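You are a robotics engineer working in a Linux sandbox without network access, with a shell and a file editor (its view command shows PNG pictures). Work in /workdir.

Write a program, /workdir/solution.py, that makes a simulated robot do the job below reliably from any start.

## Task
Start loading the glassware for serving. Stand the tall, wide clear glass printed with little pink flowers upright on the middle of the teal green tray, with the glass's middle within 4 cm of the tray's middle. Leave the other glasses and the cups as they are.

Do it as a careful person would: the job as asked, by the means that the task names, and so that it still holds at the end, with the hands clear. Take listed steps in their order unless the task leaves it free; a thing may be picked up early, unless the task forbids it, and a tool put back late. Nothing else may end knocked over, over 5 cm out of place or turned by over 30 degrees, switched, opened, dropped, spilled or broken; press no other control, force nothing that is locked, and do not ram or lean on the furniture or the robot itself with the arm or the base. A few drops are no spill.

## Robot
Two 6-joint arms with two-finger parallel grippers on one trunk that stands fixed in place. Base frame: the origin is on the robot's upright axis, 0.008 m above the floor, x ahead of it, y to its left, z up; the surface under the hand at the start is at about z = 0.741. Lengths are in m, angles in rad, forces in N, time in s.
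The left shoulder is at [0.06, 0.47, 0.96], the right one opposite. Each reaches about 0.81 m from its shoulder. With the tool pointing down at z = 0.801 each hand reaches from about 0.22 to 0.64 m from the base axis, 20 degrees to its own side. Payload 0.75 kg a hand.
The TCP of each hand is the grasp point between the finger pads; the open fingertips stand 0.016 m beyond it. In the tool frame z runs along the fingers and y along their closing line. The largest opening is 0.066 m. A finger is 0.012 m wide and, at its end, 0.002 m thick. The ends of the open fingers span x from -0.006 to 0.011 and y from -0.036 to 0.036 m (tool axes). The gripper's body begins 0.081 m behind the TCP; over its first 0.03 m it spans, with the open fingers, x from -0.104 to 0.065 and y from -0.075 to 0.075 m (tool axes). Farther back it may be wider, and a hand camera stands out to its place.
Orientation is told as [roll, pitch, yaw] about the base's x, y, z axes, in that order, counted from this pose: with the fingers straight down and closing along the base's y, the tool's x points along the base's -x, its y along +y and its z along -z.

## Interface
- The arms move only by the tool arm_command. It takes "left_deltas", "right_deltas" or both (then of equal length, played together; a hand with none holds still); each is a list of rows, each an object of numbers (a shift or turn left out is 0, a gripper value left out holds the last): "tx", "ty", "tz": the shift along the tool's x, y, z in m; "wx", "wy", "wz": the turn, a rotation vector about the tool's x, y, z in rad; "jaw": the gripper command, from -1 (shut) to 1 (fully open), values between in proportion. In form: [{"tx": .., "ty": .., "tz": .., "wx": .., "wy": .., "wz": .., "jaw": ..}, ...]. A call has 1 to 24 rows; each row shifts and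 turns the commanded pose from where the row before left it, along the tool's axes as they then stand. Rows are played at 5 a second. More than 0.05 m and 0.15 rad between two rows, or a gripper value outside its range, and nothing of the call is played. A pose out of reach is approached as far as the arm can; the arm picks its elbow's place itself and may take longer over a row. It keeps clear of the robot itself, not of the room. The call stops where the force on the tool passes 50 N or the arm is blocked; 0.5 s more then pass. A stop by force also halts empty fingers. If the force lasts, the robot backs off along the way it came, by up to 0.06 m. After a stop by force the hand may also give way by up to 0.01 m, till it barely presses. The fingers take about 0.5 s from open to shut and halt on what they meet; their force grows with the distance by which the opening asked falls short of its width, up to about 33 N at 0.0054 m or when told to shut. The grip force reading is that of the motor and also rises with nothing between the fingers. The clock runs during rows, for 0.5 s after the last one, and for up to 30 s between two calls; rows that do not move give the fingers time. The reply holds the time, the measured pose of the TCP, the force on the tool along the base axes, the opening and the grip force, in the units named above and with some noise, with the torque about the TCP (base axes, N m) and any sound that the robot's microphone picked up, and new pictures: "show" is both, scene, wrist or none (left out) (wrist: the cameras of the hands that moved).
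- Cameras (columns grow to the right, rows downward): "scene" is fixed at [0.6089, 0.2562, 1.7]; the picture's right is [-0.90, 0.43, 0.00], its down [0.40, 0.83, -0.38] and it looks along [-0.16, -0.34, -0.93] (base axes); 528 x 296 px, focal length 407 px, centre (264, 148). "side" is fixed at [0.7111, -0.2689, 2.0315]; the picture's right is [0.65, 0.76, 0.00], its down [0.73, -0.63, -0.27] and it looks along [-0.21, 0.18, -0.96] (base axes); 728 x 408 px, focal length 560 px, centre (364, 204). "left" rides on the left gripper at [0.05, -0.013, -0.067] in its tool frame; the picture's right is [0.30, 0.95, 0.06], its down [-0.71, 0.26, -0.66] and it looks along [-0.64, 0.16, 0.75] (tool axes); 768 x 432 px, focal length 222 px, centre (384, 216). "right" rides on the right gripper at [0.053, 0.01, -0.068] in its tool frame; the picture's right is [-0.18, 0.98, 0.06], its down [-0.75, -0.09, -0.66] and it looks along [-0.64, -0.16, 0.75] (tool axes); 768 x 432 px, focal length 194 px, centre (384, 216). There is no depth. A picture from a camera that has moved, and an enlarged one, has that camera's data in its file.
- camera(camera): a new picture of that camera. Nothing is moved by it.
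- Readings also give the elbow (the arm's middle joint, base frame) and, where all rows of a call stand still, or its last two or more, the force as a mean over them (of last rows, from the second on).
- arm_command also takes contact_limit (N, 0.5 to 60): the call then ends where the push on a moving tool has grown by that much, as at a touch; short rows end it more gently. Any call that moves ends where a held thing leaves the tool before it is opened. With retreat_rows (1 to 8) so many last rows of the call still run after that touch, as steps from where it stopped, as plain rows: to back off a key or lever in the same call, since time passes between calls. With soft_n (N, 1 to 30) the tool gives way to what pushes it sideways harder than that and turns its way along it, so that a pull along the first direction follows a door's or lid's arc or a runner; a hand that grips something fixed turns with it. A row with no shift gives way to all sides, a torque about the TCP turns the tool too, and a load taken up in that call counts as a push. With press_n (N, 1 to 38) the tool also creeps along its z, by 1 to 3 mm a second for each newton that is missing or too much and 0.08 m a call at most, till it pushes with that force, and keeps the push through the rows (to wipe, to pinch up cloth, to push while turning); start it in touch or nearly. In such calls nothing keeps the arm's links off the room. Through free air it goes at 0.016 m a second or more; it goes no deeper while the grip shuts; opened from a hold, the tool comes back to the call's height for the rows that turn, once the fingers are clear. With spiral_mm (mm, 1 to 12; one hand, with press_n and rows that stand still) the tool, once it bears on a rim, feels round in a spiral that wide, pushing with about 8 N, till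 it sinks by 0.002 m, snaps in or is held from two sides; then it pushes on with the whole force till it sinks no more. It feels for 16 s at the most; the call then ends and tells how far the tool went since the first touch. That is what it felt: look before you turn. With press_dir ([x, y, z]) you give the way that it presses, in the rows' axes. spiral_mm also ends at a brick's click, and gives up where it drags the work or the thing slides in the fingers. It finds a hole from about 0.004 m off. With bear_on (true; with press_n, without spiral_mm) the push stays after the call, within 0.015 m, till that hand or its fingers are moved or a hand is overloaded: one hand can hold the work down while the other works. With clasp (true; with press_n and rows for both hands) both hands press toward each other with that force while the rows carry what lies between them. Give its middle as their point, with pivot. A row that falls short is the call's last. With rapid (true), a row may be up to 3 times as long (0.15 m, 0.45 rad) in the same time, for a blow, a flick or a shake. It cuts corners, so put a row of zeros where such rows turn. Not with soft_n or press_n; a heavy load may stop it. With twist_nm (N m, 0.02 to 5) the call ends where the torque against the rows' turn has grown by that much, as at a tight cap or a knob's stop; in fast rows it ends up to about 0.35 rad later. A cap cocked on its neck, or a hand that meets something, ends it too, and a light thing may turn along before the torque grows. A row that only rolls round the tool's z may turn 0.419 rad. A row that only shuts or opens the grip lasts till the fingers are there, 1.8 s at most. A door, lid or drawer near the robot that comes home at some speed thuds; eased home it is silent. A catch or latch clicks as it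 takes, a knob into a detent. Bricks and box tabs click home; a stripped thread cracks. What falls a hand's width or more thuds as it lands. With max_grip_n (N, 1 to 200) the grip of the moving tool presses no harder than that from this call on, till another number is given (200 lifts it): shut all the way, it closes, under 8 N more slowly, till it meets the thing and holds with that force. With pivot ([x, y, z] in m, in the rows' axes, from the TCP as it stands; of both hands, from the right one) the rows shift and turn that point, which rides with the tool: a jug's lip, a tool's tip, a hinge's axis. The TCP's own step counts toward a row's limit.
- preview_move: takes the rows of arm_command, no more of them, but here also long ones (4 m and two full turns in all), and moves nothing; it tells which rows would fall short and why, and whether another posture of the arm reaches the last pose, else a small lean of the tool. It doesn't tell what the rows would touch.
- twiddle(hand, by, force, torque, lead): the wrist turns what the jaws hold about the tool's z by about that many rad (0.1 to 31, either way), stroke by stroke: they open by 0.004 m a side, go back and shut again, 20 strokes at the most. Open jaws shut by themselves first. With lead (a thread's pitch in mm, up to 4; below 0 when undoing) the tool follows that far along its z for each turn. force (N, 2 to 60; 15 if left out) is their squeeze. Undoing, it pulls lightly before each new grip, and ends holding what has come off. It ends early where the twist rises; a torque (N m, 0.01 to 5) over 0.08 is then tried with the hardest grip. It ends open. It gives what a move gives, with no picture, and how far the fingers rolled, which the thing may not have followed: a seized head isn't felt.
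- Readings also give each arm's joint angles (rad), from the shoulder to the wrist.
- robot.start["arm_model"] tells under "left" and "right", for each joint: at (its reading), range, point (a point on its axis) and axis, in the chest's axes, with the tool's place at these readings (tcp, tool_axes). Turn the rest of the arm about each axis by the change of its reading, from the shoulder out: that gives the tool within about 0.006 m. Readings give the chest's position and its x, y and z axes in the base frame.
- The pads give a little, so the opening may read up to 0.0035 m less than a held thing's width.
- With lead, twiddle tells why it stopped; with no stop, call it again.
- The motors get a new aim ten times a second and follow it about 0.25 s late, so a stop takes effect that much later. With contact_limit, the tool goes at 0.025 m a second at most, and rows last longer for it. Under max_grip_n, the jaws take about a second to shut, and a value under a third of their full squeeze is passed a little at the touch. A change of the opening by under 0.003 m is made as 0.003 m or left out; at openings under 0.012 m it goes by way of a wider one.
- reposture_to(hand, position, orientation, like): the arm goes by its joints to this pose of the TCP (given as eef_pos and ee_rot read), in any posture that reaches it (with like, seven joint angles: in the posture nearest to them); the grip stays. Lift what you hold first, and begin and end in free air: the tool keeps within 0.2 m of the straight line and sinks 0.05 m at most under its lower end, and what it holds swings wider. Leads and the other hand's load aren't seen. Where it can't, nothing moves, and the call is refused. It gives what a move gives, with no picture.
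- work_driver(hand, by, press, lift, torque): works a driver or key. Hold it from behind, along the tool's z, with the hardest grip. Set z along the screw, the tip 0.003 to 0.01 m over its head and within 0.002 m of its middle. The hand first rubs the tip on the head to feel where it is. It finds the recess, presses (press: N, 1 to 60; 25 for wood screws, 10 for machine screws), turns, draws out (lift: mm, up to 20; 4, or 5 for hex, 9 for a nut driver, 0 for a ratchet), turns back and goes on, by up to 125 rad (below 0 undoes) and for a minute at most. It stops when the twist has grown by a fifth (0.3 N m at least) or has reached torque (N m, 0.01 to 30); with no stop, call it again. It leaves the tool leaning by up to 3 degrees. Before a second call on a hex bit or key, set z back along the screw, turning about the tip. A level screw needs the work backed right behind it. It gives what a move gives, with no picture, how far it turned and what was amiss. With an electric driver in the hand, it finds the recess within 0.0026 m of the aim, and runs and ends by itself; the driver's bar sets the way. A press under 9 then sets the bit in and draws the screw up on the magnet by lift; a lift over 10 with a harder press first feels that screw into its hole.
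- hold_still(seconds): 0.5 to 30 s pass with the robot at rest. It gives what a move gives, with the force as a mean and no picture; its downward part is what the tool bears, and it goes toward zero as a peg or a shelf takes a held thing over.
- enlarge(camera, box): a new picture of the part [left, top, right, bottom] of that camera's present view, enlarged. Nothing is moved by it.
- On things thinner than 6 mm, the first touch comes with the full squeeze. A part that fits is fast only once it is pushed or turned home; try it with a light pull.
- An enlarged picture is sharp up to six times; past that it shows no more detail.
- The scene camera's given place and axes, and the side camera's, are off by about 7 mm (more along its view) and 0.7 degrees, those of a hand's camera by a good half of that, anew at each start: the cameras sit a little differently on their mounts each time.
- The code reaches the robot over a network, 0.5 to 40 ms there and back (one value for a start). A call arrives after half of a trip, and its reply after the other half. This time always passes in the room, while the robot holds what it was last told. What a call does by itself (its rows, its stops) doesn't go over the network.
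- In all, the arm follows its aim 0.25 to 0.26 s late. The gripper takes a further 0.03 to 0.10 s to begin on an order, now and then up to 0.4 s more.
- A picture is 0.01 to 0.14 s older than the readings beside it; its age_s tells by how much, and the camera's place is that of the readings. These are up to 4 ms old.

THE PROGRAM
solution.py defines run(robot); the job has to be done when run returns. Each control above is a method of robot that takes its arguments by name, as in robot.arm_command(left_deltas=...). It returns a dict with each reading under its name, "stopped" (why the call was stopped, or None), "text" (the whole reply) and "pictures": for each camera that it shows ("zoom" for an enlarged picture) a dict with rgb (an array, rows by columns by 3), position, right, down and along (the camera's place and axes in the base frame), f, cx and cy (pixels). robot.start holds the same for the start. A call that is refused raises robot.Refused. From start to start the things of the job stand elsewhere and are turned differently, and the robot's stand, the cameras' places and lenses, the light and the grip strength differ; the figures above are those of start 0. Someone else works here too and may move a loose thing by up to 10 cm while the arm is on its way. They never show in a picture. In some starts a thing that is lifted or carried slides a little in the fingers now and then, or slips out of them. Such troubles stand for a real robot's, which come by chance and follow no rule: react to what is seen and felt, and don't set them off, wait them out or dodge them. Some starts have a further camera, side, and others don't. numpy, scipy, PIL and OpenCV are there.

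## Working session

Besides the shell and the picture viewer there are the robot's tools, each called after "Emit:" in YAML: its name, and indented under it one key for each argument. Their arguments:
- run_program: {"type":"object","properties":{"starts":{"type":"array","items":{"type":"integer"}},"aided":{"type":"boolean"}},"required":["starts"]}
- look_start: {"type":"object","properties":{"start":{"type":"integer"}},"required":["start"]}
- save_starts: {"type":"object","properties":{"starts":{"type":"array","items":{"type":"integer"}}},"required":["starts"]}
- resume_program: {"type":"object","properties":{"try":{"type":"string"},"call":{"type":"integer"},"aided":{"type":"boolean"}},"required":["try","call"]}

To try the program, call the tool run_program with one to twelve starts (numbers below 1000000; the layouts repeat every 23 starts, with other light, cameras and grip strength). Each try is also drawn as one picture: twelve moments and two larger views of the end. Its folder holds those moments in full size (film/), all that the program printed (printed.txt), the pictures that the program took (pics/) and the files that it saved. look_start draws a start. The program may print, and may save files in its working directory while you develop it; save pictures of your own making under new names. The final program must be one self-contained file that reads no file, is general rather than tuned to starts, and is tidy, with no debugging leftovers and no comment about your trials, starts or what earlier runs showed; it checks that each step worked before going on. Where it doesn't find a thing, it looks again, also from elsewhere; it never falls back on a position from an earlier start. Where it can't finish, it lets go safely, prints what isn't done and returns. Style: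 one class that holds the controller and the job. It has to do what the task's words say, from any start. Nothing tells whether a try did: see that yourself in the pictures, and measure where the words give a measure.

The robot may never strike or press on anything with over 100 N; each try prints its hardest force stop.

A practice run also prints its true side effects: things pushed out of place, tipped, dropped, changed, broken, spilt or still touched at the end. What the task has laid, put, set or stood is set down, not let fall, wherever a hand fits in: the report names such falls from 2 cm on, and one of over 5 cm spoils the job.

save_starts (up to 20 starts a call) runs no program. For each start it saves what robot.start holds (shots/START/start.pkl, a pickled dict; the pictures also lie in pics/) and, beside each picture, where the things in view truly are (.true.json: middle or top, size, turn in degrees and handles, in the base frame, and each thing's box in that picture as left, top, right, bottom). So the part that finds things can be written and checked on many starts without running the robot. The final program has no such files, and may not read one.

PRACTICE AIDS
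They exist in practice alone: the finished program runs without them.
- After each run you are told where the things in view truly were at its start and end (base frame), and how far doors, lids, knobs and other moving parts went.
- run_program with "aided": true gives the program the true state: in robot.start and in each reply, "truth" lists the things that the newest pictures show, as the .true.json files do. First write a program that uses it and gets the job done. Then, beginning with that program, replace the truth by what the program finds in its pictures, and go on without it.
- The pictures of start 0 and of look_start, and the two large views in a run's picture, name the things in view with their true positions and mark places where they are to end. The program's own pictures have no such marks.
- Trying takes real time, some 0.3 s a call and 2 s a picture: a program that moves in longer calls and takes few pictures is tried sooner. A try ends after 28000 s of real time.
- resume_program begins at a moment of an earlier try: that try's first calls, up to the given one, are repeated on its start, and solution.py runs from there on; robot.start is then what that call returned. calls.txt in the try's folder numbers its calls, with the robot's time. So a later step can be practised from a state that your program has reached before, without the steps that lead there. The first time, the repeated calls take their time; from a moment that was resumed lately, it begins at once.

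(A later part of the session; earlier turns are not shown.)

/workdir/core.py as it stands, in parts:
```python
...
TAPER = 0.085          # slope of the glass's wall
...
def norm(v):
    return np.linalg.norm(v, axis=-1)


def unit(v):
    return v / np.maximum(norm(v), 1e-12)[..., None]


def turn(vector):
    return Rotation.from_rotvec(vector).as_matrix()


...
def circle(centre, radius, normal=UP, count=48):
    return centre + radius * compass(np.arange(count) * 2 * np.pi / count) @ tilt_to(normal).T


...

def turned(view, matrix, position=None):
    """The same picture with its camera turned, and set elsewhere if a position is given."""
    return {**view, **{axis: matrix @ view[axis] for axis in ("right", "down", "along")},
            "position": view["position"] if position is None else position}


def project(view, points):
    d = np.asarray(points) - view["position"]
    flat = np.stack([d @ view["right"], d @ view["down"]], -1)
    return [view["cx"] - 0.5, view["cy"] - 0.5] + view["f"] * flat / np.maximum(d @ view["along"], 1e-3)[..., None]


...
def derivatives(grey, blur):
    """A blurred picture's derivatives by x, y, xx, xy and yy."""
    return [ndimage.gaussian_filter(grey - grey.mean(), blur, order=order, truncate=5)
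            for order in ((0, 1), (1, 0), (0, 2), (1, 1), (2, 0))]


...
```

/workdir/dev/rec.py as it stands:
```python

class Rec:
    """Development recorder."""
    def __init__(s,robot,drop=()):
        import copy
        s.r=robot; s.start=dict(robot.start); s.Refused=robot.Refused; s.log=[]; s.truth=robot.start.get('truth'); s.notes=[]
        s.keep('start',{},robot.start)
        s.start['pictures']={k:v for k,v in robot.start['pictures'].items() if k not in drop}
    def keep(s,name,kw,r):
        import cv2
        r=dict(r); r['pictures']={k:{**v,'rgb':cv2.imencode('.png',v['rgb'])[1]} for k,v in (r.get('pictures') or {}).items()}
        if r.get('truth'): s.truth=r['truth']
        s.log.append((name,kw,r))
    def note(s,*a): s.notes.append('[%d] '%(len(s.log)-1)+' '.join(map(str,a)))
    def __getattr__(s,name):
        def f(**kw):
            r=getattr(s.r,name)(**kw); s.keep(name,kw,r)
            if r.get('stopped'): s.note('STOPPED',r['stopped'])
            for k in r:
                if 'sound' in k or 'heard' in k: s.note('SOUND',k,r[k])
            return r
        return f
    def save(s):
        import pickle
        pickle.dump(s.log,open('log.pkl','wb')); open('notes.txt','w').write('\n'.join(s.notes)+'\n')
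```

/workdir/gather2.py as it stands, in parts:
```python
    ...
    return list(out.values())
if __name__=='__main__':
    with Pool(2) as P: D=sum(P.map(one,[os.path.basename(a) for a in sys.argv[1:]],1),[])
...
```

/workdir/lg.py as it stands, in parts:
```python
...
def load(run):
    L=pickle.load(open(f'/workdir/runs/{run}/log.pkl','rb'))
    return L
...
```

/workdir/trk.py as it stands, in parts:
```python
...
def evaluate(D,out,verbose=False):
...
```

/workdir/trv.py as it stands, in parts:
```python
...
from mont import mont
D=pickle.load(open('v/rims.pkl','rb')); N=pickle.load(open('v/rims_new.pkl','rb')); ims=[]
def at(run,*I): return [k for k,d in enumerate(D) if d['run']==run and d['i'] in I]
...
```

View /workdir/v/a.png

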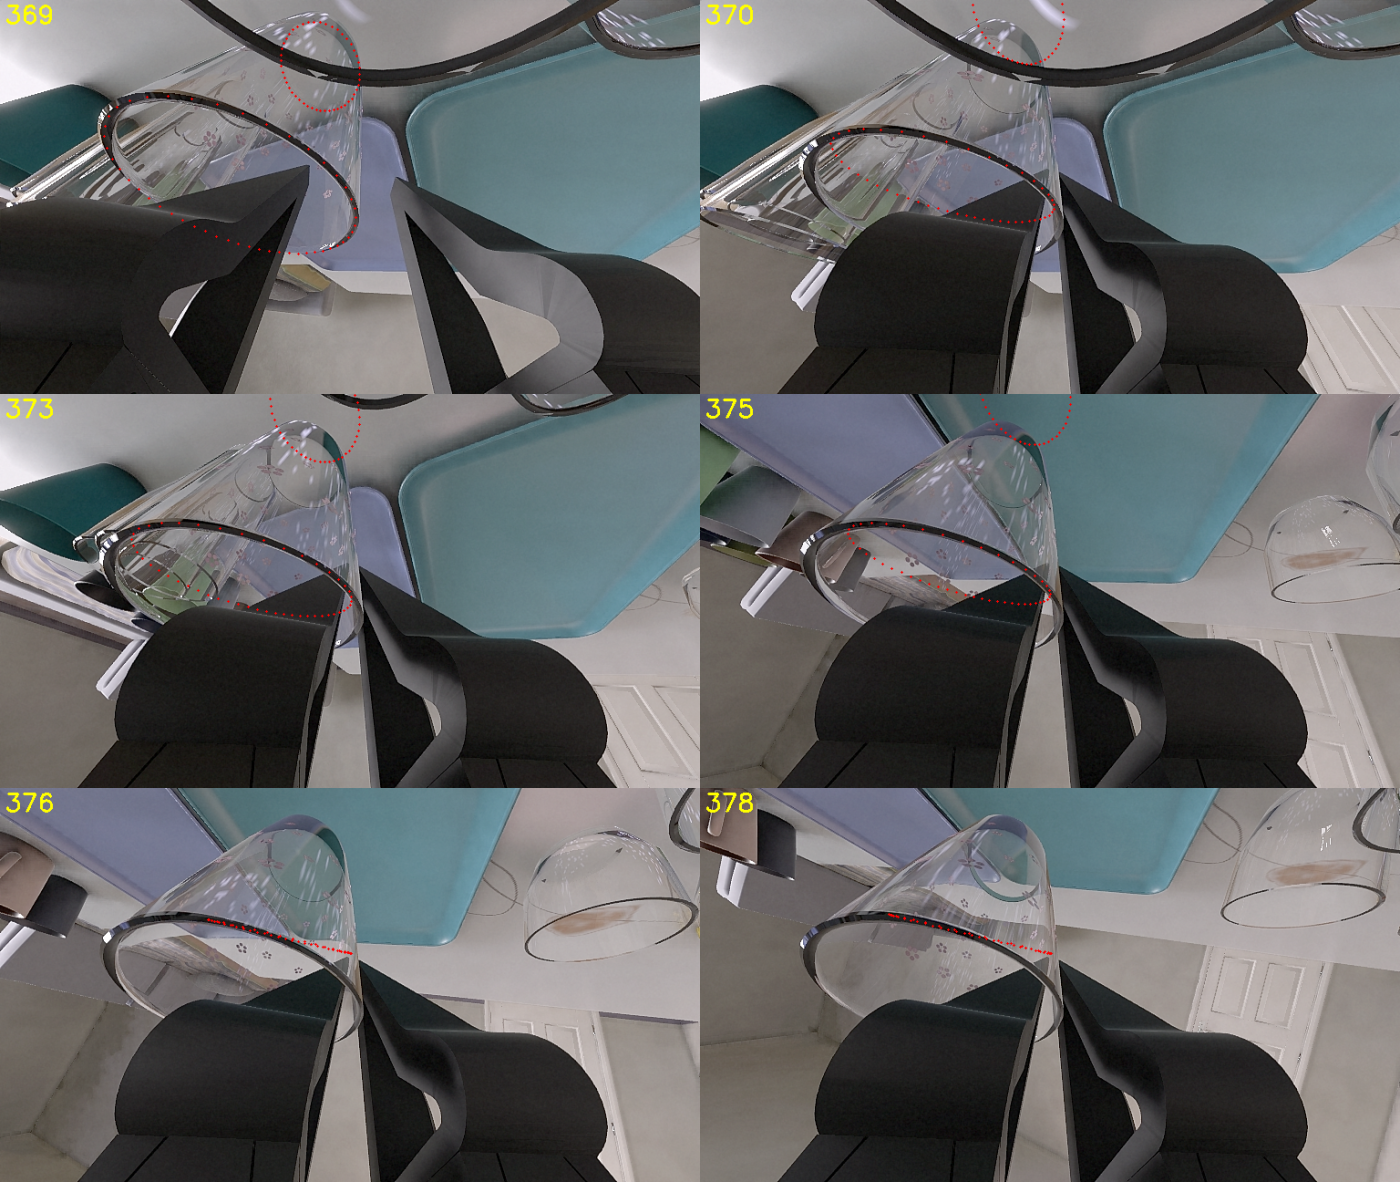

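```bash
cd /workdir && cat > trk3.py <<'E'
from core import *
import sys,trk
P=dict(gain=0.08,prior=0.004,wall=0.0015,base=0.0003,stepw=1.0,hyst=0.07,n=48)
def ring_scorer(view):
    grey = np.log(view["rgb"].astype(np.float32).mean(2) + 20)
    blurs = 1.5 ** np.arange(6)
    slopes = np.array([np.dstack(derivatives(grey, blur)) * np.float32(blur ** np.array([1, 1, 2, 2, 2])) for blur in blurs])
    slopes[:, [0, -1]] = slopes[:, :, [0, -1]] = 0
    def cover(points, slack):
        image = project(view, points)
        middles = points.mean(1, keepdims=True)
        u, v = unit(np.roll(image, -1, 1) - np.roll(image, 1, 1)).transpose(2, 0, 1)
        du, dv = (project(view, points + P['wall'] * unit(points - middles)) - image).transpose(2, 0, 1)
        width = np.hypot(du * v - dv * u, slack * view["f"] / norm(points - view["position"]))
        col, row = np.clip(np.rint(image), 0, np.array(grey.shape[::-1]) - 1).astype(int).transpose(2, 0, 1)
        gx, gy, gxx, gxy, gyy = slopes[np.searchsorted(1.22 * blurs[:-1], width), row, col].transpose(2, 0, 1)
        darkness = gxx * v * v - 2 * gxy * u * v + gyy * u * u - P['stepw']*np.abs(gx * v - gy * u)
        return np.tanh(np.maximum(darkness, 0) / P['gain']).mean(1)
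    return cover
def track(view,cover, was, spread):
    pivot = was.centre * [1, 0, 1]
    outline = circle(was.centre - pivot, was.radius, was.normal,P['n'])
    dice = np.random.default_rng(0)
    N=20000 if spread[4]>0.1 else 4000
    guesses = dice.normal(size=(N, 5)) * spread * dice.uniform(0.3, 1.4, (N, 1))
    for jitter in np.geomspace(0.0014, 0.0003, 6):
        turns = turn(np.c_[guesses[:, 3:], np.zeros(len(guesses))])
        points = pivot + guesses[:, None, :3] + outline @ turns.transpose(0, 2, 1)
        centres, normals = points.mean(1), turns @ was.normal
        covers = cover(points, 1.2*jitter+P['base']) * np.minimum(0.5 + np.abs(((view["position"] - centres) * normals).sum(1)) / 0.03, 1)
        best = np.argsort(P['prior'] * norm(guesses / spread) ** 2 - covers)[:50]
        guesses = guesses[best].repeat(30, 0) + dice.normal(size=(1500, 5)) * [1, 0.7, 1, 9, 12] * jitter
    return Record(centre=centres[best[0]], normal=normals[best[0]], radius=was.radius, cover=covers[best[0]])
FREE=(0.004,0.004,0.004,0.03,0.03); FIRST=(0.004,0.003,0.002,0.04,0.05); NEAR=(0.002,0.001,0.002,0.02,0.03); HELD=(0.008,0.0015,0.015,0.03,0.2)
def job(ch):
    P.update(ch); out=[]; T=[]; F=[]
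    for k,d in enumerate(D):
        e=Record(**(out[-1] if d['pinched'] else d['exp'])); v=d['view']
        if not d['pinched'] and (v['position']-e.centre)@e.normal<0.03: r=e; r.cover=1; out.append(vars(r)); continue
        c=ring_scorer(v)
        if d['pinched'] and not D[k-1]['pinched']:
            s=np.sign(e.centre[1]); e.centre=e.centre*[1,0,1]+[0,s*(e.radius-0.0015),0]; e.normal=unit(unit(e.normal*[1,0,1])+[0,s*TAPER,0]); first=r=track(v,c,e,FIRST)
        elif d['pinched']:
            e.centre=e.centre*[1,0,1]+[0,first.centre[1],0]
            r=track(v,c,e,NEAR); w=track(v,c,e,HELD)
            if norm(w.centre-r.centre)>0.005 or r.cover<0.75*e.cover or w.cover>r.cover+0.04: T.append(f"{k}: was {e.cover:.2f} near {r.cover:.2f} wide {w.cover:.2f} {(1e3*(w.centre-e.centre)).round()} {np.degrees(norm(w.normal-e.normal)):.0f}")
            if w.cover>r.cover+P['hyst']: r=w
        else: r=track(v,c,e,FREE); F.append((round(float(r.cover),2),k))
        out.append(vars(r))
    if not ch: pickle.dump(out,open('v/rims_new.pkl','wb'))
    print(ch,trk.evaluate(D,[r if d['pinched'] or r['cover']>0.25 else None for r,d in zip(out,D)]),'\n',sorted(F)[:8],'\n',np.percentile([r['cover'] for r,d in zip(out,D) if d['pinched']],[0,5,25,50,90]).round(2),'\n'+'\n'.join(T),flush=True)
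if __name__=='__main__':
    import pickle,time
    from multiprocessing import Pool
    D=pickle.load(open('v/rims.pkl','rb'))
    with Pool(2,maxtasksperchild=1) as pool: pool.map(job,eval(sys.argv[1]),1)
E
time OMP_NUM_THREADS=1 python3 trk3.py "[{},dict(stepw=0.5,gain=0.12)]"
```

```text
{}  | rms [1.2 0.8 1.3] max [4. 3. 4.] at [167 157 292] | rms [7.2 5.6 2.1] max [33. 38.  7.] at [357 357 365] 
 [(0.09, 281), (0.14, 63), (0.19, 354), (0.2, 99), (0.23, 138), (0.37, 355), (0.4, 356), (0.5, 33)] 
 [0.2  0.35 0.4  0.44 0.49] 
6: was 0.40 near 0.08 wide 0.46 [ 3. -1. 14.] 3
145: was 0.34 near 0.11 wide 0.42 [13.  0. 21.] 3
280: was 0.40 near 0.09 wide 0.43 [ 3.  3. 17.] 1
314: was 0.45 near 0.45 wide 0.52 [-0.  4.  2.] 0
319: was 0.34 near 0.35 wide 0.42 [-2.  0. -8.] 10
321: was 0.40 near 0.39 wide 0.43 [ -0.   3. -11.] 8
322: was 0.39 near 0.36 wide 0.44 [ 0.  5. -9.] 6
323: was 0.44 near 0.37 wide 0.37 [-1.  1. 13.] 9
324: was 0.37 near 0.37 wide 0.37 [-0.  1.  8.] 3
326: was 0.40 near 0.37 wide 0.41 [-3. -1. -1.] 6
353: was 0.22 near 0.20 wide 0.21 [ 8.  0. -7.] 7
358: was 0.23 near 0.25 wide 0.38 [  2.   1. -40.] 6
{'stepw': 0.5, 'gain': 0.12}  | rms [1.2 0.8 1.3] max [4. 3. 4.] at [167 157 316] | rms [7.1 7.4 2.2] max [35. 39. 11.] at [357 358 359] 
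 [(0.08, 281), (0.12, 63), (0.2, 99), (0.22, 354), (0.23, 138), (0.36, 355), (0.39, 356), (0.49, 102)] 
 [0.23 0.3  0.42 0.46 0.51] 
6: was 0.40 near 0.11 wide 0.46 [ 4. -1. 15.] 2
58: was 0.38 near 0.38 wide 0.31 [ 6. -4.  4.] 0
145: was 0.32 near 0.13 wide 0.43 [10.  0. 21.] 2
151: was 0.32 near 0.32 wide 0.37 [14. -3. 17.] 3
280: was 0.40 near 0.12 wide 0.43 [ 3.  2. 16.] 2
319: was 0.36 near 0.36 wide 0.46 [-1.  2. -8.] 8
353: was 0.24 near 0.24 wide 0.26 [-4. -2.  3.] 12
358: was 0.24 near 0.23 wide 0.26 [ 5. -1. -6.] 3
359: was 0.23 near 0.19 wide 0.27 [ 10.  -3. -16.] 15
361: was 0.29 near 0.30 wide 0.30 [-4. -1.  5.] 2
362: was 0.30 near 0.30 wide 0.31 [-5. -1.  6.] 1
363: was 0.30 near 0.28 wide 0.31 [-5. -1.  8.] 6
364: was 0.28 near 0.28 wide 0.31 [-7.  1. 10.] 3
365: was 0.28 near 0.28 wide 0.29 [-7. -0.  9.] 2
real	3m19.789s
user	6m6.119s
sys	0m18.315s
```

```bash
cd /workdir && ls && cat build.sh && wc -l dev/*.py && cat dev/vision.py
```

```text
band.py
build.sh
calls.py
cmdp.py
core.py
core_old.py
data.py
dev
dump.py
ed.py
fing.py
fing2.py
fing3.py
gather.py
gather2.py
lag.py
lg.py
lift.py
mm.py
mont.py
notes.sh
pics
replay.py
rf.py
rp1.py
rp2.py
rp3.py
rp4.py
runs
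shots
solution.py
start0
t.py
tl.py
trk.py
trk2.py
trk3.py
trv.py
v
zf.py
#!/bin/bash
# build.sh [dev|noside|final]
cd /workdir
cat dev/vision.py dev/control.py > core.py
cp core.py solution.py
[ "$1" = final ] && exit
[ "$1" = noside ] && echo "DROP=('side',)" >> solution.py || echo "DROP=()" >> solution.py
cat dev/rec.py dev/trace.py >> solution.py
    50 dev/aided0.py
   693 dev/control.py
   548 dev/control_v1.py
   693 dev/control_v2.py
    26 dev/exp1.py
    29 dev/exp2.py
    15 dev/kin.py
   111 dev/motion0.py
    25 dev/rec.py
    34 dev/trace.py
   358 dev/vision.py
   314 dev/vision_v1.py
   316 dev/vision_v2.py
  3212 total
"""Stands the glass with the pink flowers upright on the middle of the teal tray.

The glass is wider than the gripper opens, so it is pinched by its wall, one finger inside and one outside. The fixed
cameras find the tray and the rims. The hand's camera guides the fingers and watches the glass while it is carried.
"""
from itertools import product
from types import SimpleNamespace as Record

import cv2
import numpy as np
from scipy import ndimage
from scipy.optimize import least_squares
from scipy.spatial.transform import Rotation

UP = np.array([0.0, 0.0, 1.0])

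# Proportions of the things; their size and place are measured.
TRAY_WIDTH = 0.70      # of the tray's length
TRAY_CORNER = 0.075    # of the tray's length
TRAY_LIP = 0.057       # of the tray's length
TABLE_HEIGHT = 1.89    # of the tray's length: a first guess, which the hand's camera betters
GLASS_RADIUS = 0.111   # of the tray's length, give or take some percent
GLASS_HEIGHT = 3.11    # of the rim's radius
TAPER = 0.085          # slope of the glass's wall
FLOWERS = 6            # so many pink marks on a glass make it the printed one


# ---------------------------------------------------------------- geometry

def norm(v):
    return np.linalg.norm(v, axis=-1)


def unit(v):
    return v / np.maximum(norm(v), 1e-12)[..., None]


def turn(vector):
    return Rotation.from_rotvec(vector).as_matrix()


def turn_of(matrix):
    return Rotation.from_matrix(matrix).as_rotvec()


def tilt_to(normal):
    """The shortest turn that takes the vertical to this direction."""
    axis = np.cross(UP, normal)
    return turn(unit(axis) * np.arctan2(norm(axis), normal[2]))


def compass(angle):
    angle = np.asarray(angle, float)
    return np.stack([np.cos(angle), np.sin(angle), 0 * angle], -1)


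def circle(centre, radius, normal=UP, count=48):
    return centre + radius * compass(np.arange(count) * 2 * np.pi / count) @ tilt_to(normal).T


def share_of_turn(offsets):
    """How much of the way round the origin these points reach."""
    return len(np.unique(np.floor(np.arctan2(offsets[:, 1], offsets[:, 0]) * 30 / np.pi))) / 60


def turned(view, matrix, position=None):
    """The same picture with its camera turned, and set elsewhere if a position is given."""
    return {**view, **{axis: matrix @ view[axis] for axis in ("right", "down", "along")},
            "position": view["position"] if position is None else position}


def project(view, points):
    d = np.asarray(points) - view["position"]
    flat = np.stack([d @ view["right"], d @ view["down"]], -1)
    return [view["cx"] - 0.5, view["cy"] - 0.5] + view["f"] * flat / np.maximum(d @ view["along"], 1e-3)[..., None]


def rays(view, pixels):
    flat = (np.asarray(pixels, float) + 0.5 - [view["cx"], view["cy"]]) / view["f"]
    return view["along"] + flat[..., :1] * view["right"] + flat[..., 1:] * view["down"]


def on_plane(view, pixels, point, normal=UP):
    """Where the pixels' rays meet a plane under the camera; very far off for those that miss it."""
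    d = rays(view, pixels)
    return view["position"] + d * ((point - view["position"]) @ normal / np.minimum(d @ normal, -1e-3))[..., None]


def pixel_size(view, point):
    return max((point - view["position"]) @ view["along"], 0.02) / view["f"]


# ---------------------------------------------------------------- pictures

def chroma(rgb, blur=1.0):
    """The logarithms of red over green and of blue over green."""
    level = np.log(cv2.GaussianBlur(rgb.astype(np.float32), (0, 0), blur) + 4)
    return level[..., ::2] - level[..., 1:2]


def colour_cast(rgb):
    """The chroma of the commonest pale surface, which is taken for grey."""
    hues = chroma(rgb)
    hues = hues[(rgb[..., 1] > 50) & (np.abs(hues).max(2) < 0.3)]
    if len(hues) < 100:
        return np.zeros(2)
    cast = np.median(hues, 0)
    for _ in range(6):
        cast = np.average(hues, 0, np.exp(-(norm(hues - cast) / 0.07) ** 2) + 1e-9)
    return cast


def outside_tray(points, shape):
    """Signed distance of points from the outline of a tray (x, y, yaw, length)."""
    x, y, yaw, length = shape
    local = np.abs((points[:, :2] - [x, y]) @ turn(yaw * UP)[:2, :2])
    q = local - length * (np.array([0.5, TRAY_WIDTH / 2]) - TRAY_CORNER)
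    return norm(np.maximum(q, 0)) + np.minimum(q.max(1), 0) - length * TRAY_CORNER


def fit_tray(view, patch):
    """Lays the tray's outline on a patch of the picture; parts of it may be hidden."""
    eye, level = view["position"], 0.74 * UP
    edge = np.vstack(cv2.findContours(patch.astype(np.uint8), cv2.RETR_EXTERNAL, cv2.CHAIN_APPROX_NONE)[0])[:, 0]
    edge = edge[((edge > 1) & (edge < np.array(patch.shape[::-1]) - 2)).all(1)]
    edge = edge[norm(on_plane(view, edge, level)[:, :2]) < 2.0]
    if len(edge) < 60:
        return None
    edge = edge[::len(edge) // 300 + 1]

    def laid(tilt):
        return on_plane(turned(view, turn([*tilt, 0])), edge, level)

    def misses(x):
        return np.r_[outside_tray(laid(x[4:]), x[:4]), 0.003 * x[4:] / view["slack"]]

    def loss(z):
        rho = np.array([np.log1p(z), 1 / (1 + z), -1 / (1 + z) ** 2])
        rho[:, -2:] = z[-2:], (1, 1), (0, 0)
        return rho

    middle, sides, angle = cv2.minAreaRect(laid((0, 0))[:, :2].astype(np.float32))
    fits = [least_squares(misses, [*(middle + shift * compass(yaw)[:2]), yaw, width / TRAY_WIDTH, 0, 0],
                          loss=loss, f_scale=0.003, max_nfev=40)
            for yaw, width in ((np.radians(angle), sides[1]), (np.radians(angle + 90), sides[0]))
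            for shift in (-0.06, 0.0, 0.06)]
    x, y, yaw, length, *tilt = min(fits, key=lambda fit: fit.cost).x
    miss = outside_tray(laid(tilt), (x, y, yaw, length))
    cover = share_of_turn((laid(tilt)[np.abs(miss) < 0.006, :2] - [x, y]) @ turn(yaw * UP)[:2, :2] / [1, TRAY_WIDTH])
    scale = eye[2] / (eye[2] - level[2] + (TABLE_HEIGHT + TRAY_LIP) * length)
    if cover < 0.42 or np.mean(miss > 0.015) > 0.15 or not 0.29 < scale * length < 0.47:
        return None
    return Record(centre=eye + scale * (np.array([x, y, level[2]]) - eye), yaw=yaw, length=scale * length, cover=cover)


def find_tray(view):
    """The teal tray in a picture: the middle of its lip, its yaw and its length."""
    hues = chroma(view["rgb"]) - view["cast"]
    red, blue = hues[..., 0], hues[..., 1]
    greenish = (blue > -0.12) & (blue < -0.75 * red) & (view["rgb"][..., 1] > 18)
    found = []
    for least in (0.09, 0.14, 0.22):
        mask = cv2.morphologyEx((greenish & (red < -least)).astype(np.uint8), cv2.MORPH_OPEN, np.ones((3, 3)))
        mask = cv2.morphologyEx(mask, cv2.MORPH_CLOSE, np.ones((5, 5)))
        mask = cv2.morphologyEx(mask, cv2.MORPH_OPEN, np.ones((7, 7)))
        _, labels, stats, _ = cv2.connectedComponentsWithStats(mask)
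        patches = [label for label in 1 + np.argsort(-stats[1:, cv2.CC_STAT_AREA])[:4]
                   if stats[label, cv2.CC_STAT_AREA] > 300 and np.median(red[labels == label]) < -0.19]
        found += [fit_tray(view, np.isin(labels, patches[:count + 1])) for count in range(len(patches))]
    found = list(filter(None, found))
    if not found:
        return None
    # Glare on the lip shrinks a patch, so of the fits that agree the longer ones count for more.
    plainest = max(found, key=lambda tray: tray.cover)
    alike = [tray for tray in found if tray.length < 1.07 * plainest.length
             and norm(tray.centre - plainest.centre) < 0.07]
    return max(alike, key=lambda tray: tray.cover + 8 * tray.length)


def derivatives(grey, blur):
    """A blurred picture's derivatives by x, y, xx, xy and yy."""
    return [ndimage.gaussian_filter(grey - grey.mean(), blur, order=order, truncate=5)
            for order in ((0, 1), (1, 0), (0, 2), (1, 1), (2, 0))]


def dark_lines(rgb, widths):
    """Points on thin dark lines, and the direction across the line at each."""
    grey = np.log(rgb.astype(np.float32).mean(2) + 20)
    points, across = [], []
    for sigma in widths:
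        gx, gy, gxx, gxy, gyy = derivatives(grey, sigma)
        bend = (gxx + gyy) / 2 + np.hypot((gxx - gyy) / 2, gxy)
        angle = np.arctan2(2 * gxy, gxx - gyy) / 2
        nx, ny = np.cos(angle), np.sin(angle)
        offset = -(gx * nx + gy * ny) / np.maximum(bend, 1e-9)
        strong = bend > max(0.02 / sigma ** 2, 3.5 * np.median(np.abs(bend)))
        rows, cols = np.nonzero(strong & (np.abs(offset) < 0.6))
        normal = np.stack([nx[rows, cols], ny[rows, cols]], 1)
        points.append(np.stack([cols, rows], 1) + offset[rows, cols, None] * normal)
        across.append(normal)
    return np.vstack(points), np.vstack(across)


def ring_miss(view, pixels, centre, radius, normal):
    """How many pixels each point lies outside a ring's image, and the outward direction there."""
    here, right, below = (norm(on_plane(view, pixels + step, centre, normal) - centre)
                          for step in ((0, 0), (0.1, 0), (0, 0.1)))
    slope = np.stack([right - here, below - here], 1) / 0.1
    return (here - radius) / np.maximum(norm(slope), 1e-9), unit(slope), here


def fit_ring(view, lines, centre, radius, normal):
    """Settles a nearly level ring on the dark lines, at the same height."""
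    outline = project(view, circle(centre, 1.4 * radius, normal))
    near = ((lines[0] > outline.min(0)) & (lines[0] < outline.max(0))).all(1)
    pixels, across = lines[0][near], lines[1][near]
    tight, slack = max(0.7, 0.0007 / pixel_size(view, centre)), view["slack"]

    def ring(x):
        return centre + [x[0], x[1], 0], x[2], unit(UP + [x[3], x[4], 0])

    def on_ring(x, within):
        miss, outward, distance = ring_miss(view, pixels, *ring(x))
        return pixels[(np.abs(miss) < within) & (np.abs((outward * across).sum(1)) > 0.93)
                      & (np.abs(distance - x[2]) < 0.25 * x[2])]

    def misses(x, points):
        return np.r_[np.arcsinh(2 * ring_miss(view, points, *ring(x))[0] / tight), x[3:] / slack]

    x = np.array([0, 0, radius, *normal[:2] / normal[2]])
    for within in (4 * tight, 2.5 * tight, 1.5 * tight):
        chosen = on_ring(x, within)
        if len(chosen) < 15:
            return None
        x = least_squares(misses, x, x_scale=[0.002, 0.002, 0.002, slack, slack], max_nfev=6,
                          args=(chosen[::len(chosen) // 150 + 1],)).x
    middle, radius, normal = ring(x)
    return Record(centre=middle, radius=radius, normal=normal,
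                  cover=share_of_turn(on_plane(view, on_ring(x, tight), middle, normal) - middle))


def ring_votes(view, lines, spot, span, radii, normal, count):
    """The likeliest circles (votes, middle, radius, normal) in the plane through a spot, within `span` of it."""
    pixels, across = lines
    axes = tilt_to(normal)[:, :2]
    points = (on_plane(view, pixels, spot, normal) - spot) @ axes
    along = (on_plane(view, pixels + across[:, ::-1] * [-0.1, 0.1], spot, normal) - spot) @ axes - points
    inward = unit(along)[:, ::-1] * [-1, 1]
    cell = max(0.002, 0.8 * pixel_size(view, spot))
    size = 2 * int(span / cell) + 1
    sizes = np.arange(radii[0], radii[1] + cell / 2, cell)
    votes = np.zeros((len(sizes), size, size), np.float32)
    for layer, radius in zip(votes, sizes):
        for sign in (-1, 1):
            index = np.rint((points + sign * radius * inward) / cell) + size // 2
            ok = ((index >= 0) & (index < size)).all(1)
            np.add.at(layer, tuple(index[ok].astype(int).T), np.minimum(10 * norm(along[ok]), 0.005) / radius)
    votes = ndimage.gaussian_filter(votes, (0.5, 1, 1))
    peaks = np.argwhere((votes == ndimage.maximum_filter(votes, 5)) & (votes > 0))
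    peaks = peaks[np.argsort(-votes[tuple(peaks.T)])[:count]]
    return [(votes[tuple(p)], spot + axes @ ((p[1:] - size // 2) * cell), sizes[p[0]], normal) for p in peaks]


def find_rings(view, spot, span, radii, count=60):
    """The rims of glasses near a spot, each as if it were at the spot's height; the plainest first."""
    width = 0.001 / pixel_size(view, spot)
    lines = dark_lines(view["rgb"], {max(0.8, 0.6 * width), max(0.8, 1.3 * width)})
    ahead = unit((spot - view["position"]) * [1, 1, 0])
    tilts = np.arange(-2, 2.1, 0.5) * view["slack"] if view["slack"] > 0.02 else [0]
    guesses = [guess for tilt in tilts
               for guess in ring_votes(view, lines, spot, span, radii, unit(UP + tilt * ahead), count)]
    guesses.sort(key=lambda guess: -guess[0])
    fits = [fit_ring(view, lines, *guess[1:]) for guess in guesses[:count]]
    rings = []
    for ring in sorted(filter(None, fits), key=lambda ring: -ring.cover):
        if (ring.cover > 0.35 and radii[0] < ring.radius < radii[1]
                and all(norm(ring.centre - other.centre) + 3 * max(0, ring.radius - other.radius) > 0.6 * other.radius
                        for other in rings)):
            rings.append(ring)
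    return rings


def track_ring(view, was, spread):
    """Finds a rim of known size again in a hand's view, all in the tool's axes.

    `spread` is how far it may have shifted along x, y and z, and turned about x and y round the fingers.
    """
    grey = np.log(view["rgb"].astype(np.float32).mean(2) + 20)
    blurs = 1.5 ** np.arange(6)
    slopes = np.array([np.dstack(derivatives(grey, blur)) * np.float32(blur ** np.array([1, 1, 2, 2, 2]))
                       for blur in blurs])
    slopes[:, [0, -1]] = slopes[:, :, [0, -1]] = 0
    pivot = was.centre * [1, 0, 1]
    outline = circle(was.centre - pivot, was.radius, was.normal)

    def turns(guesses):
        return turn(np.c_[guesses[:, 3:], np.zeros(len(guesses))])

    def cover(guesses, width):
        points = pivot + guesses[:, None, :3] + outline @ turns(guesses).transpose(0, 2, 1)
        image = project(view, points)
        u, v = unit(np.roll(image, -1, 1) - np.roll(image, 1, 1)).transpose(2, 0, 1)
        col, row = np.clip(np.rint(image), 0, np.array(grey.shape[::-1]) - 1).astype(int).transpose(2, 0, 1)
        layer = np.searchsorted(1.22 * blurs[:-1], width * view["f"] / norm(points - view["position"]))
        gx, gy, gxx, gxy, gyy = slopes[layer, row, col].transpose(2, 0, 1)
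        darkness = gxx * v * v - 2 * gxy * u * v + gyy * u * u - np.abs(gx * v - gy * u)
        return np.tanh(np.maximum(darkness, 0) / 0.08).mean(1)

    dice = np.random.default_rng(0)
    guesses = dice.normal(size=(20000, 5)) * spread * dice.uniform(0.3, 1.4, (20000, 1))
    for width, jitter in zip(np.geomspace(0.002, 0.0008, 6), np.geomspace(0.0014, 0.0003, 6)):
        covers = cover(guesses, width)
        unlikely = norm(guesses / spread) ** 2 + (np.minimum(guesses[:, 2], 0) / 0.004) ** 2
        order = np.argsort(0.004 * unlikely - covers)
        best = guesses[order[:50]]
        guesses = best.repeat(40, 0) + dice.normal(size=(2000, 5)) * [1, 0.7, 1, 9, 12] * jitter
    return Record(centre=pivot + best[0, :3] + turns(best)[0] @ (was.centre - pivot),
                  normal=turns(best)[0] @ was.normal, radius=was.radius, cover=covers[order[0]])


def glass_outline(ring):
    """Points round the rim and round the foot of a glass of the wanted shape with this rim."""
    height = GLASS_HEIGHT * ring.radius
    return np.vstack([circle(ring.centre, ring.radius, ring.normal),
                      circle(ring.centre - height * ring.normal, ring.radius - TAPER * height, ring.normal)])


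def pink_spots(view, point):
    """The pixels of the small pink marks, of about a flower's size at this point."""
    millimetre = 0.001 / pixel_size(view, point)
    hues = chroma(view["rgb"], max(0.9, 0.45 * millimetre)) - view["cast"]
    coarse = np.clip(hues * 150 + 128, 0, 255).astype(np.uint8)
    around = np.dstack([cv2.medianBlur(coarse[..., k].copy(), 2 * int(min(7 * millimetre, 40)) + 3) for k in (0, 1)])
    more = hues - (around.astype(np.float32) - 127.5) / 150
    least = max(0.06, 6 * np.median(np.abs(more[..., 0])))
    pink = ((more[..., 0] > least) & (hues[..., 0] > 0.03) & (hues[..., 1] > -0.01)
            & (more[..., 1] > -0.1 * more[..., 0]) & (more[..., 1] < 0.8 * more[..., 0])
            & (cv2.blur(view["rgb"][..., 0], (3, 3)) > 45))
    _, _, stats, middles = cv2.connectedComponentsWithStats(pink.astype(np.uint8))
    small = (stats[:, cv2.CC_STAT_AREA] > max(2, 0.7 * millimetre ** 2)) & (stats[:, 2:4].max(1) < 16 * millimetre)
    spots = []
    for middle in middles[small]:
        if all(norm(middle - other) > 8 * millimetre for other in spots):
            spots.append(middle)
    return spots


def flowered(view, rings):
    """Of these rims, the one whose glass bears the pink flowers, if any."""
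    if not rings:
        return None
    spots = pink_spots(view, rings[0].centre - 0.06 * UP)
    for ring in rings:
        hull = cv2.convexHull(project(view, glass_outline(ring)).astype(np.float32))
        ring.flowers = sum(cv2.pointPolygonTest(hull, tuple(map(float, spot)), False) > 0 for spot in spots)
    enough = max(FLOWERS, 0.6 * max(ring.flowers for ring in rings), 0.5 * len(spots))
    return max((ring for ring in rings if ring.flowers >= enough and ring.cover > 0.5),
               key=lambda ring: ring.cover * ring.radius ** 2, default=None)
```

```bash
cd /workdir && cat trk3.py && cat ed.py && cat dev/trace.py
```

```text
from core import *
import sys,trk
P=dict(gain=0.08,prior=0.004,wall=0.0015,base=0.0003,stepw=1.0,hyst=0.07,n=48)
def ring_scorer(view):
    grey = np.log(view["rgb"].astype(np.float32).mean(2) + 20)
    blurs = 1.5 ** np.arange(6)
    slopes = np.array([np.dstack(derivatives(grey, blur)) * np.float32(blur ** np.array([1, 1, 2, 2, 2])) for blur in blurs])
    slopes[:, [0, -1]] = slopes[:, :, [0, -1]] = 0
    def cover(points, slack):
        image = project(view, points)
        middles = points.mean(1, keepdims=True)
        u, v = unit(np.roll(image, -1, 1) - np.roll(image, 1, 1)).transpose(2, 0, 1)
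        du, dv = (project(view, points + P['wall'] * unit(points - middles)) - image).transpose(2, 0, 1)
        width = np.hypot(du * v - dv * u, slack * view["f"] / norm(points - view["position"]))
        col, row = np.clip(np.rint(image), 0, np.array(grey.shape[::-1]) - 1).astype(int).transpose(2, 0, 1)
        gx, gy, gxx, gxy, gyy = slopes[np.searchsorted(1.22 * blurs[:-1], width), row, col].transpose(2, 0, 1)
        darkness = gxx * v * v - 2 * gxy * u * v + gyy * u * u - P['stepw']*np.abs(gx * v - gy * u)
        return np.tanh(np.maximum(darkness, 0) / P['gain']).mean(1)
    return cover
def track(view,cover, was, spread):
    pivot = was.centre * [1, 0, 1]
    outline = circle(was.centre - pivot, was.radius, was.normal,P['n'])
    dice = np.random.default_rng(0)
    N=20000 if spread[4]>0.1 else 4000
    guesses = dice.normal(size=(N, 5)) * spread * dice.uniform(0.3, 1.4, (N, 1))
    for jitter in np.geomspace(0.0014, 0.0003, 6):
        turns = turn(np.c_[guesses[:, 3:], np.zeros(len(guesses))])
        points = pivot + guesses[:, None, :3] + outline @ turns.transpose(0, 2, 1)
        centres, normals = points.mean(1), turns @ was.normal
        covers = cover(points, 1.2*jitter+P['base']) * np.minimum(0.5 + np.abs(((view["position"] - centres) * normals).sum(1)) / 0.03, 1)
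        best = np.argsort(P['prior'] * norm(guesses / spread) ** 2 - covers)[:50]
        guesses = guesses[best].repeat(30, 0) + dice.normal(size=(1500, 5)) * [1, 0.7, 1, 9, 12] * jitter
    return Record(centre=centres[best[0]], normal=normals[best[0]], radius=was.radius, cover=covers[best[0]])
FREE=(0.004,0.004,0.004,0.03,0.03); FIRST=(0.004,0.003,0.002,0.04,0.05); NEAR=(0.002,0.001,0.002,0.02,0.03); HELD=(0.008,0.0015,0.015,0.03,0.2)
def job(ch):
    P.update(ch); out=[]; T=[]; F=[]
    for k,d in enumerate(D):
        e=Record(**(out[-1] if d['pinched'] else d['exp'])); v=d['view']
        if not d['pinched'] and (v['position']-e.centre)@e.normal<0.03: r=e; r.cover=1; out.append(vars(r)); continue
        c=ring_scorer(v)
        if d['pinched'] and not D[k-1]['pinched']:
            s=np.sign(e.centre[1]); e.centre=e.centre*[1,0,1]+[0,s*(e.radius-0.0015),0]; e.normal=unit(unit(e.normal*[1,0,1])+[0,s*TAPER,0]); first=r=track(v,c,e,FIRST)
        elif d['pinched']:
            e.centre=e.centre*[1,0,1]+[0,first.centre[1],0]
            r=track(v,c,e,NEAR); w=track(v,c,e,HELD)
            if norm(w.centre-r.centre)>0.005 or r.cover<0.75*e.cover or w.cover>r.cover+0.04: T.append(f"{k}: was {e.cover:.2f} near {r.cover:.2f} wide {w.cover:.2f} {(1e3*(w.centre-e.centre)).round()} {np.degrees(norm(w.normal-e.normal)):.0f}")
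            if w.cover>r.cover+P['hyst']: r=w
        else: r=track(v,c,e,FREE); F.append((round(float(r.cover),2),k))
        out.append(vars(r))
    if not ch: pickle.dump(out,open('v/rims_new.pkl','wb'))
    print(ch,trk.evaluate(D,[r if d['pinched'] or r['cover']>0.25 else None for r,d in zip(out,D)]),'\n',sorted(F)[:8],'\n',np.percentile([r['cover'] for r,d in zip(out,D) if d['pinched']],[0,5,25,50,90]).round(2),'\n'+'\n'.join(T),flush=True)
if __name__=='__main__':
    import pickle,time
    from multiprocessing import Pool
    D=pickle.load(open('v/rims.pkl','rb'))
    with Pool(2,maxtasksperchild=1) as pool: pool.map(job,eval(sys.argv[1]),1)
def sub(s,a,b):
    assert s.count(a)==1,(s.count(a),a); return s.replace(a,b)
def between(s,a,b,new):
    i=s.index(a); j=s.index(b,i); return s[:i]+new+s[j:]

def run(robot):
    import time,traceback
    np.set_printoptions(precision=3,suppress=True,linewidth=200)
    rb=Rec(robot,DROP); J=GlassServer(rb)
    def mm(v): return (np.asarray(v)*1e3).round().astype(int)
    def truth():
        g=[t for t in (rb.truth or []) if t['name']=='floral glass']
        return g[0] if g else None
    def show(name,a,r):
        g=truth(); tt=f"| true {g['centre']} tilt {g['tilt']}" if g else ''
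        if name=='survey':
            rb.note('survey',r.centre,'r %.4f'%r.radius,'way',r.way,[(s.view['name'],round(s.tray.cover,2),round(s.glass.cover,2),getattr(s.glass,'flowers',None)) for s in r.sights],tt,g and (g['foot_top_z'],g['size'][1]/2))
        elif name=='plan_pinch': rb.note('plan',r.hand,r.side,np.degrees([r.lean,r.heading,r.veer]).round(),{k:int(v*1e3) for k,v in vars(r).items() if k in('gap','room','spare','depth')})
        elif name=='plan_route': rb.note('route mid',mm(r[0][30]-r[0][-1]/2),'lift',mm(r[1]))
        elif name in('rim_in_hand','approach'):
            h=a[0] if name=='rim_in_hand' else a[1].hand; p,R=J.pose(h)
            if not r: return rb.note(name,'NONE',mm(p),tt)
            n=R@r.normal; c=p+tilt_to(n).T@R@r.centre
            rb.note(name[:3],'tcp',mm(p),'op',J.readings[h+'_opening'],'c',mm(r.centre),'d',mm(r.centre-a[1].centre) if name=='rim_in_hand' else '%.4f'%r.radius,'n',np.degrees(n[:2]).round().astype(int),'cov',round(getattr(r,'cover',0),2),'err',mm(c-[*g['centre'][:2],g['centre'][2]+g['size'][2]/2]) if g and not g['tilt'] else '',tt)
        elif name in('tray_shift','glass_moved'): rb.note(name,mm(r))
        else: h=a[0] if isinstance(a[0],str) else a[-1].hand; rb.note(name,'done',mm(J.pose(h)[0]),J.readings['time'],mm(J.foot(a[-1])-a[-1].stood) if name!='let_go' else '')
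    def wrap(name):
        f=getattr(J,name)
        def g(*a,**k):
            try: r=f(*a,**k)
            except RuntimeError as e: rb.note(name,'RAISED',e); raise
            try: show(name,a,r)
            except Exception: rb.note(traceback.format_exc())
            return r
        setattr(J,name,g)
    for n in 'survey plan_pinch plan_route rim_in_hand approach carry set_down let_go tray_shift glass_moved'.split(): wrap(n)
    try: J.serve()
    finally: rb.save()
```

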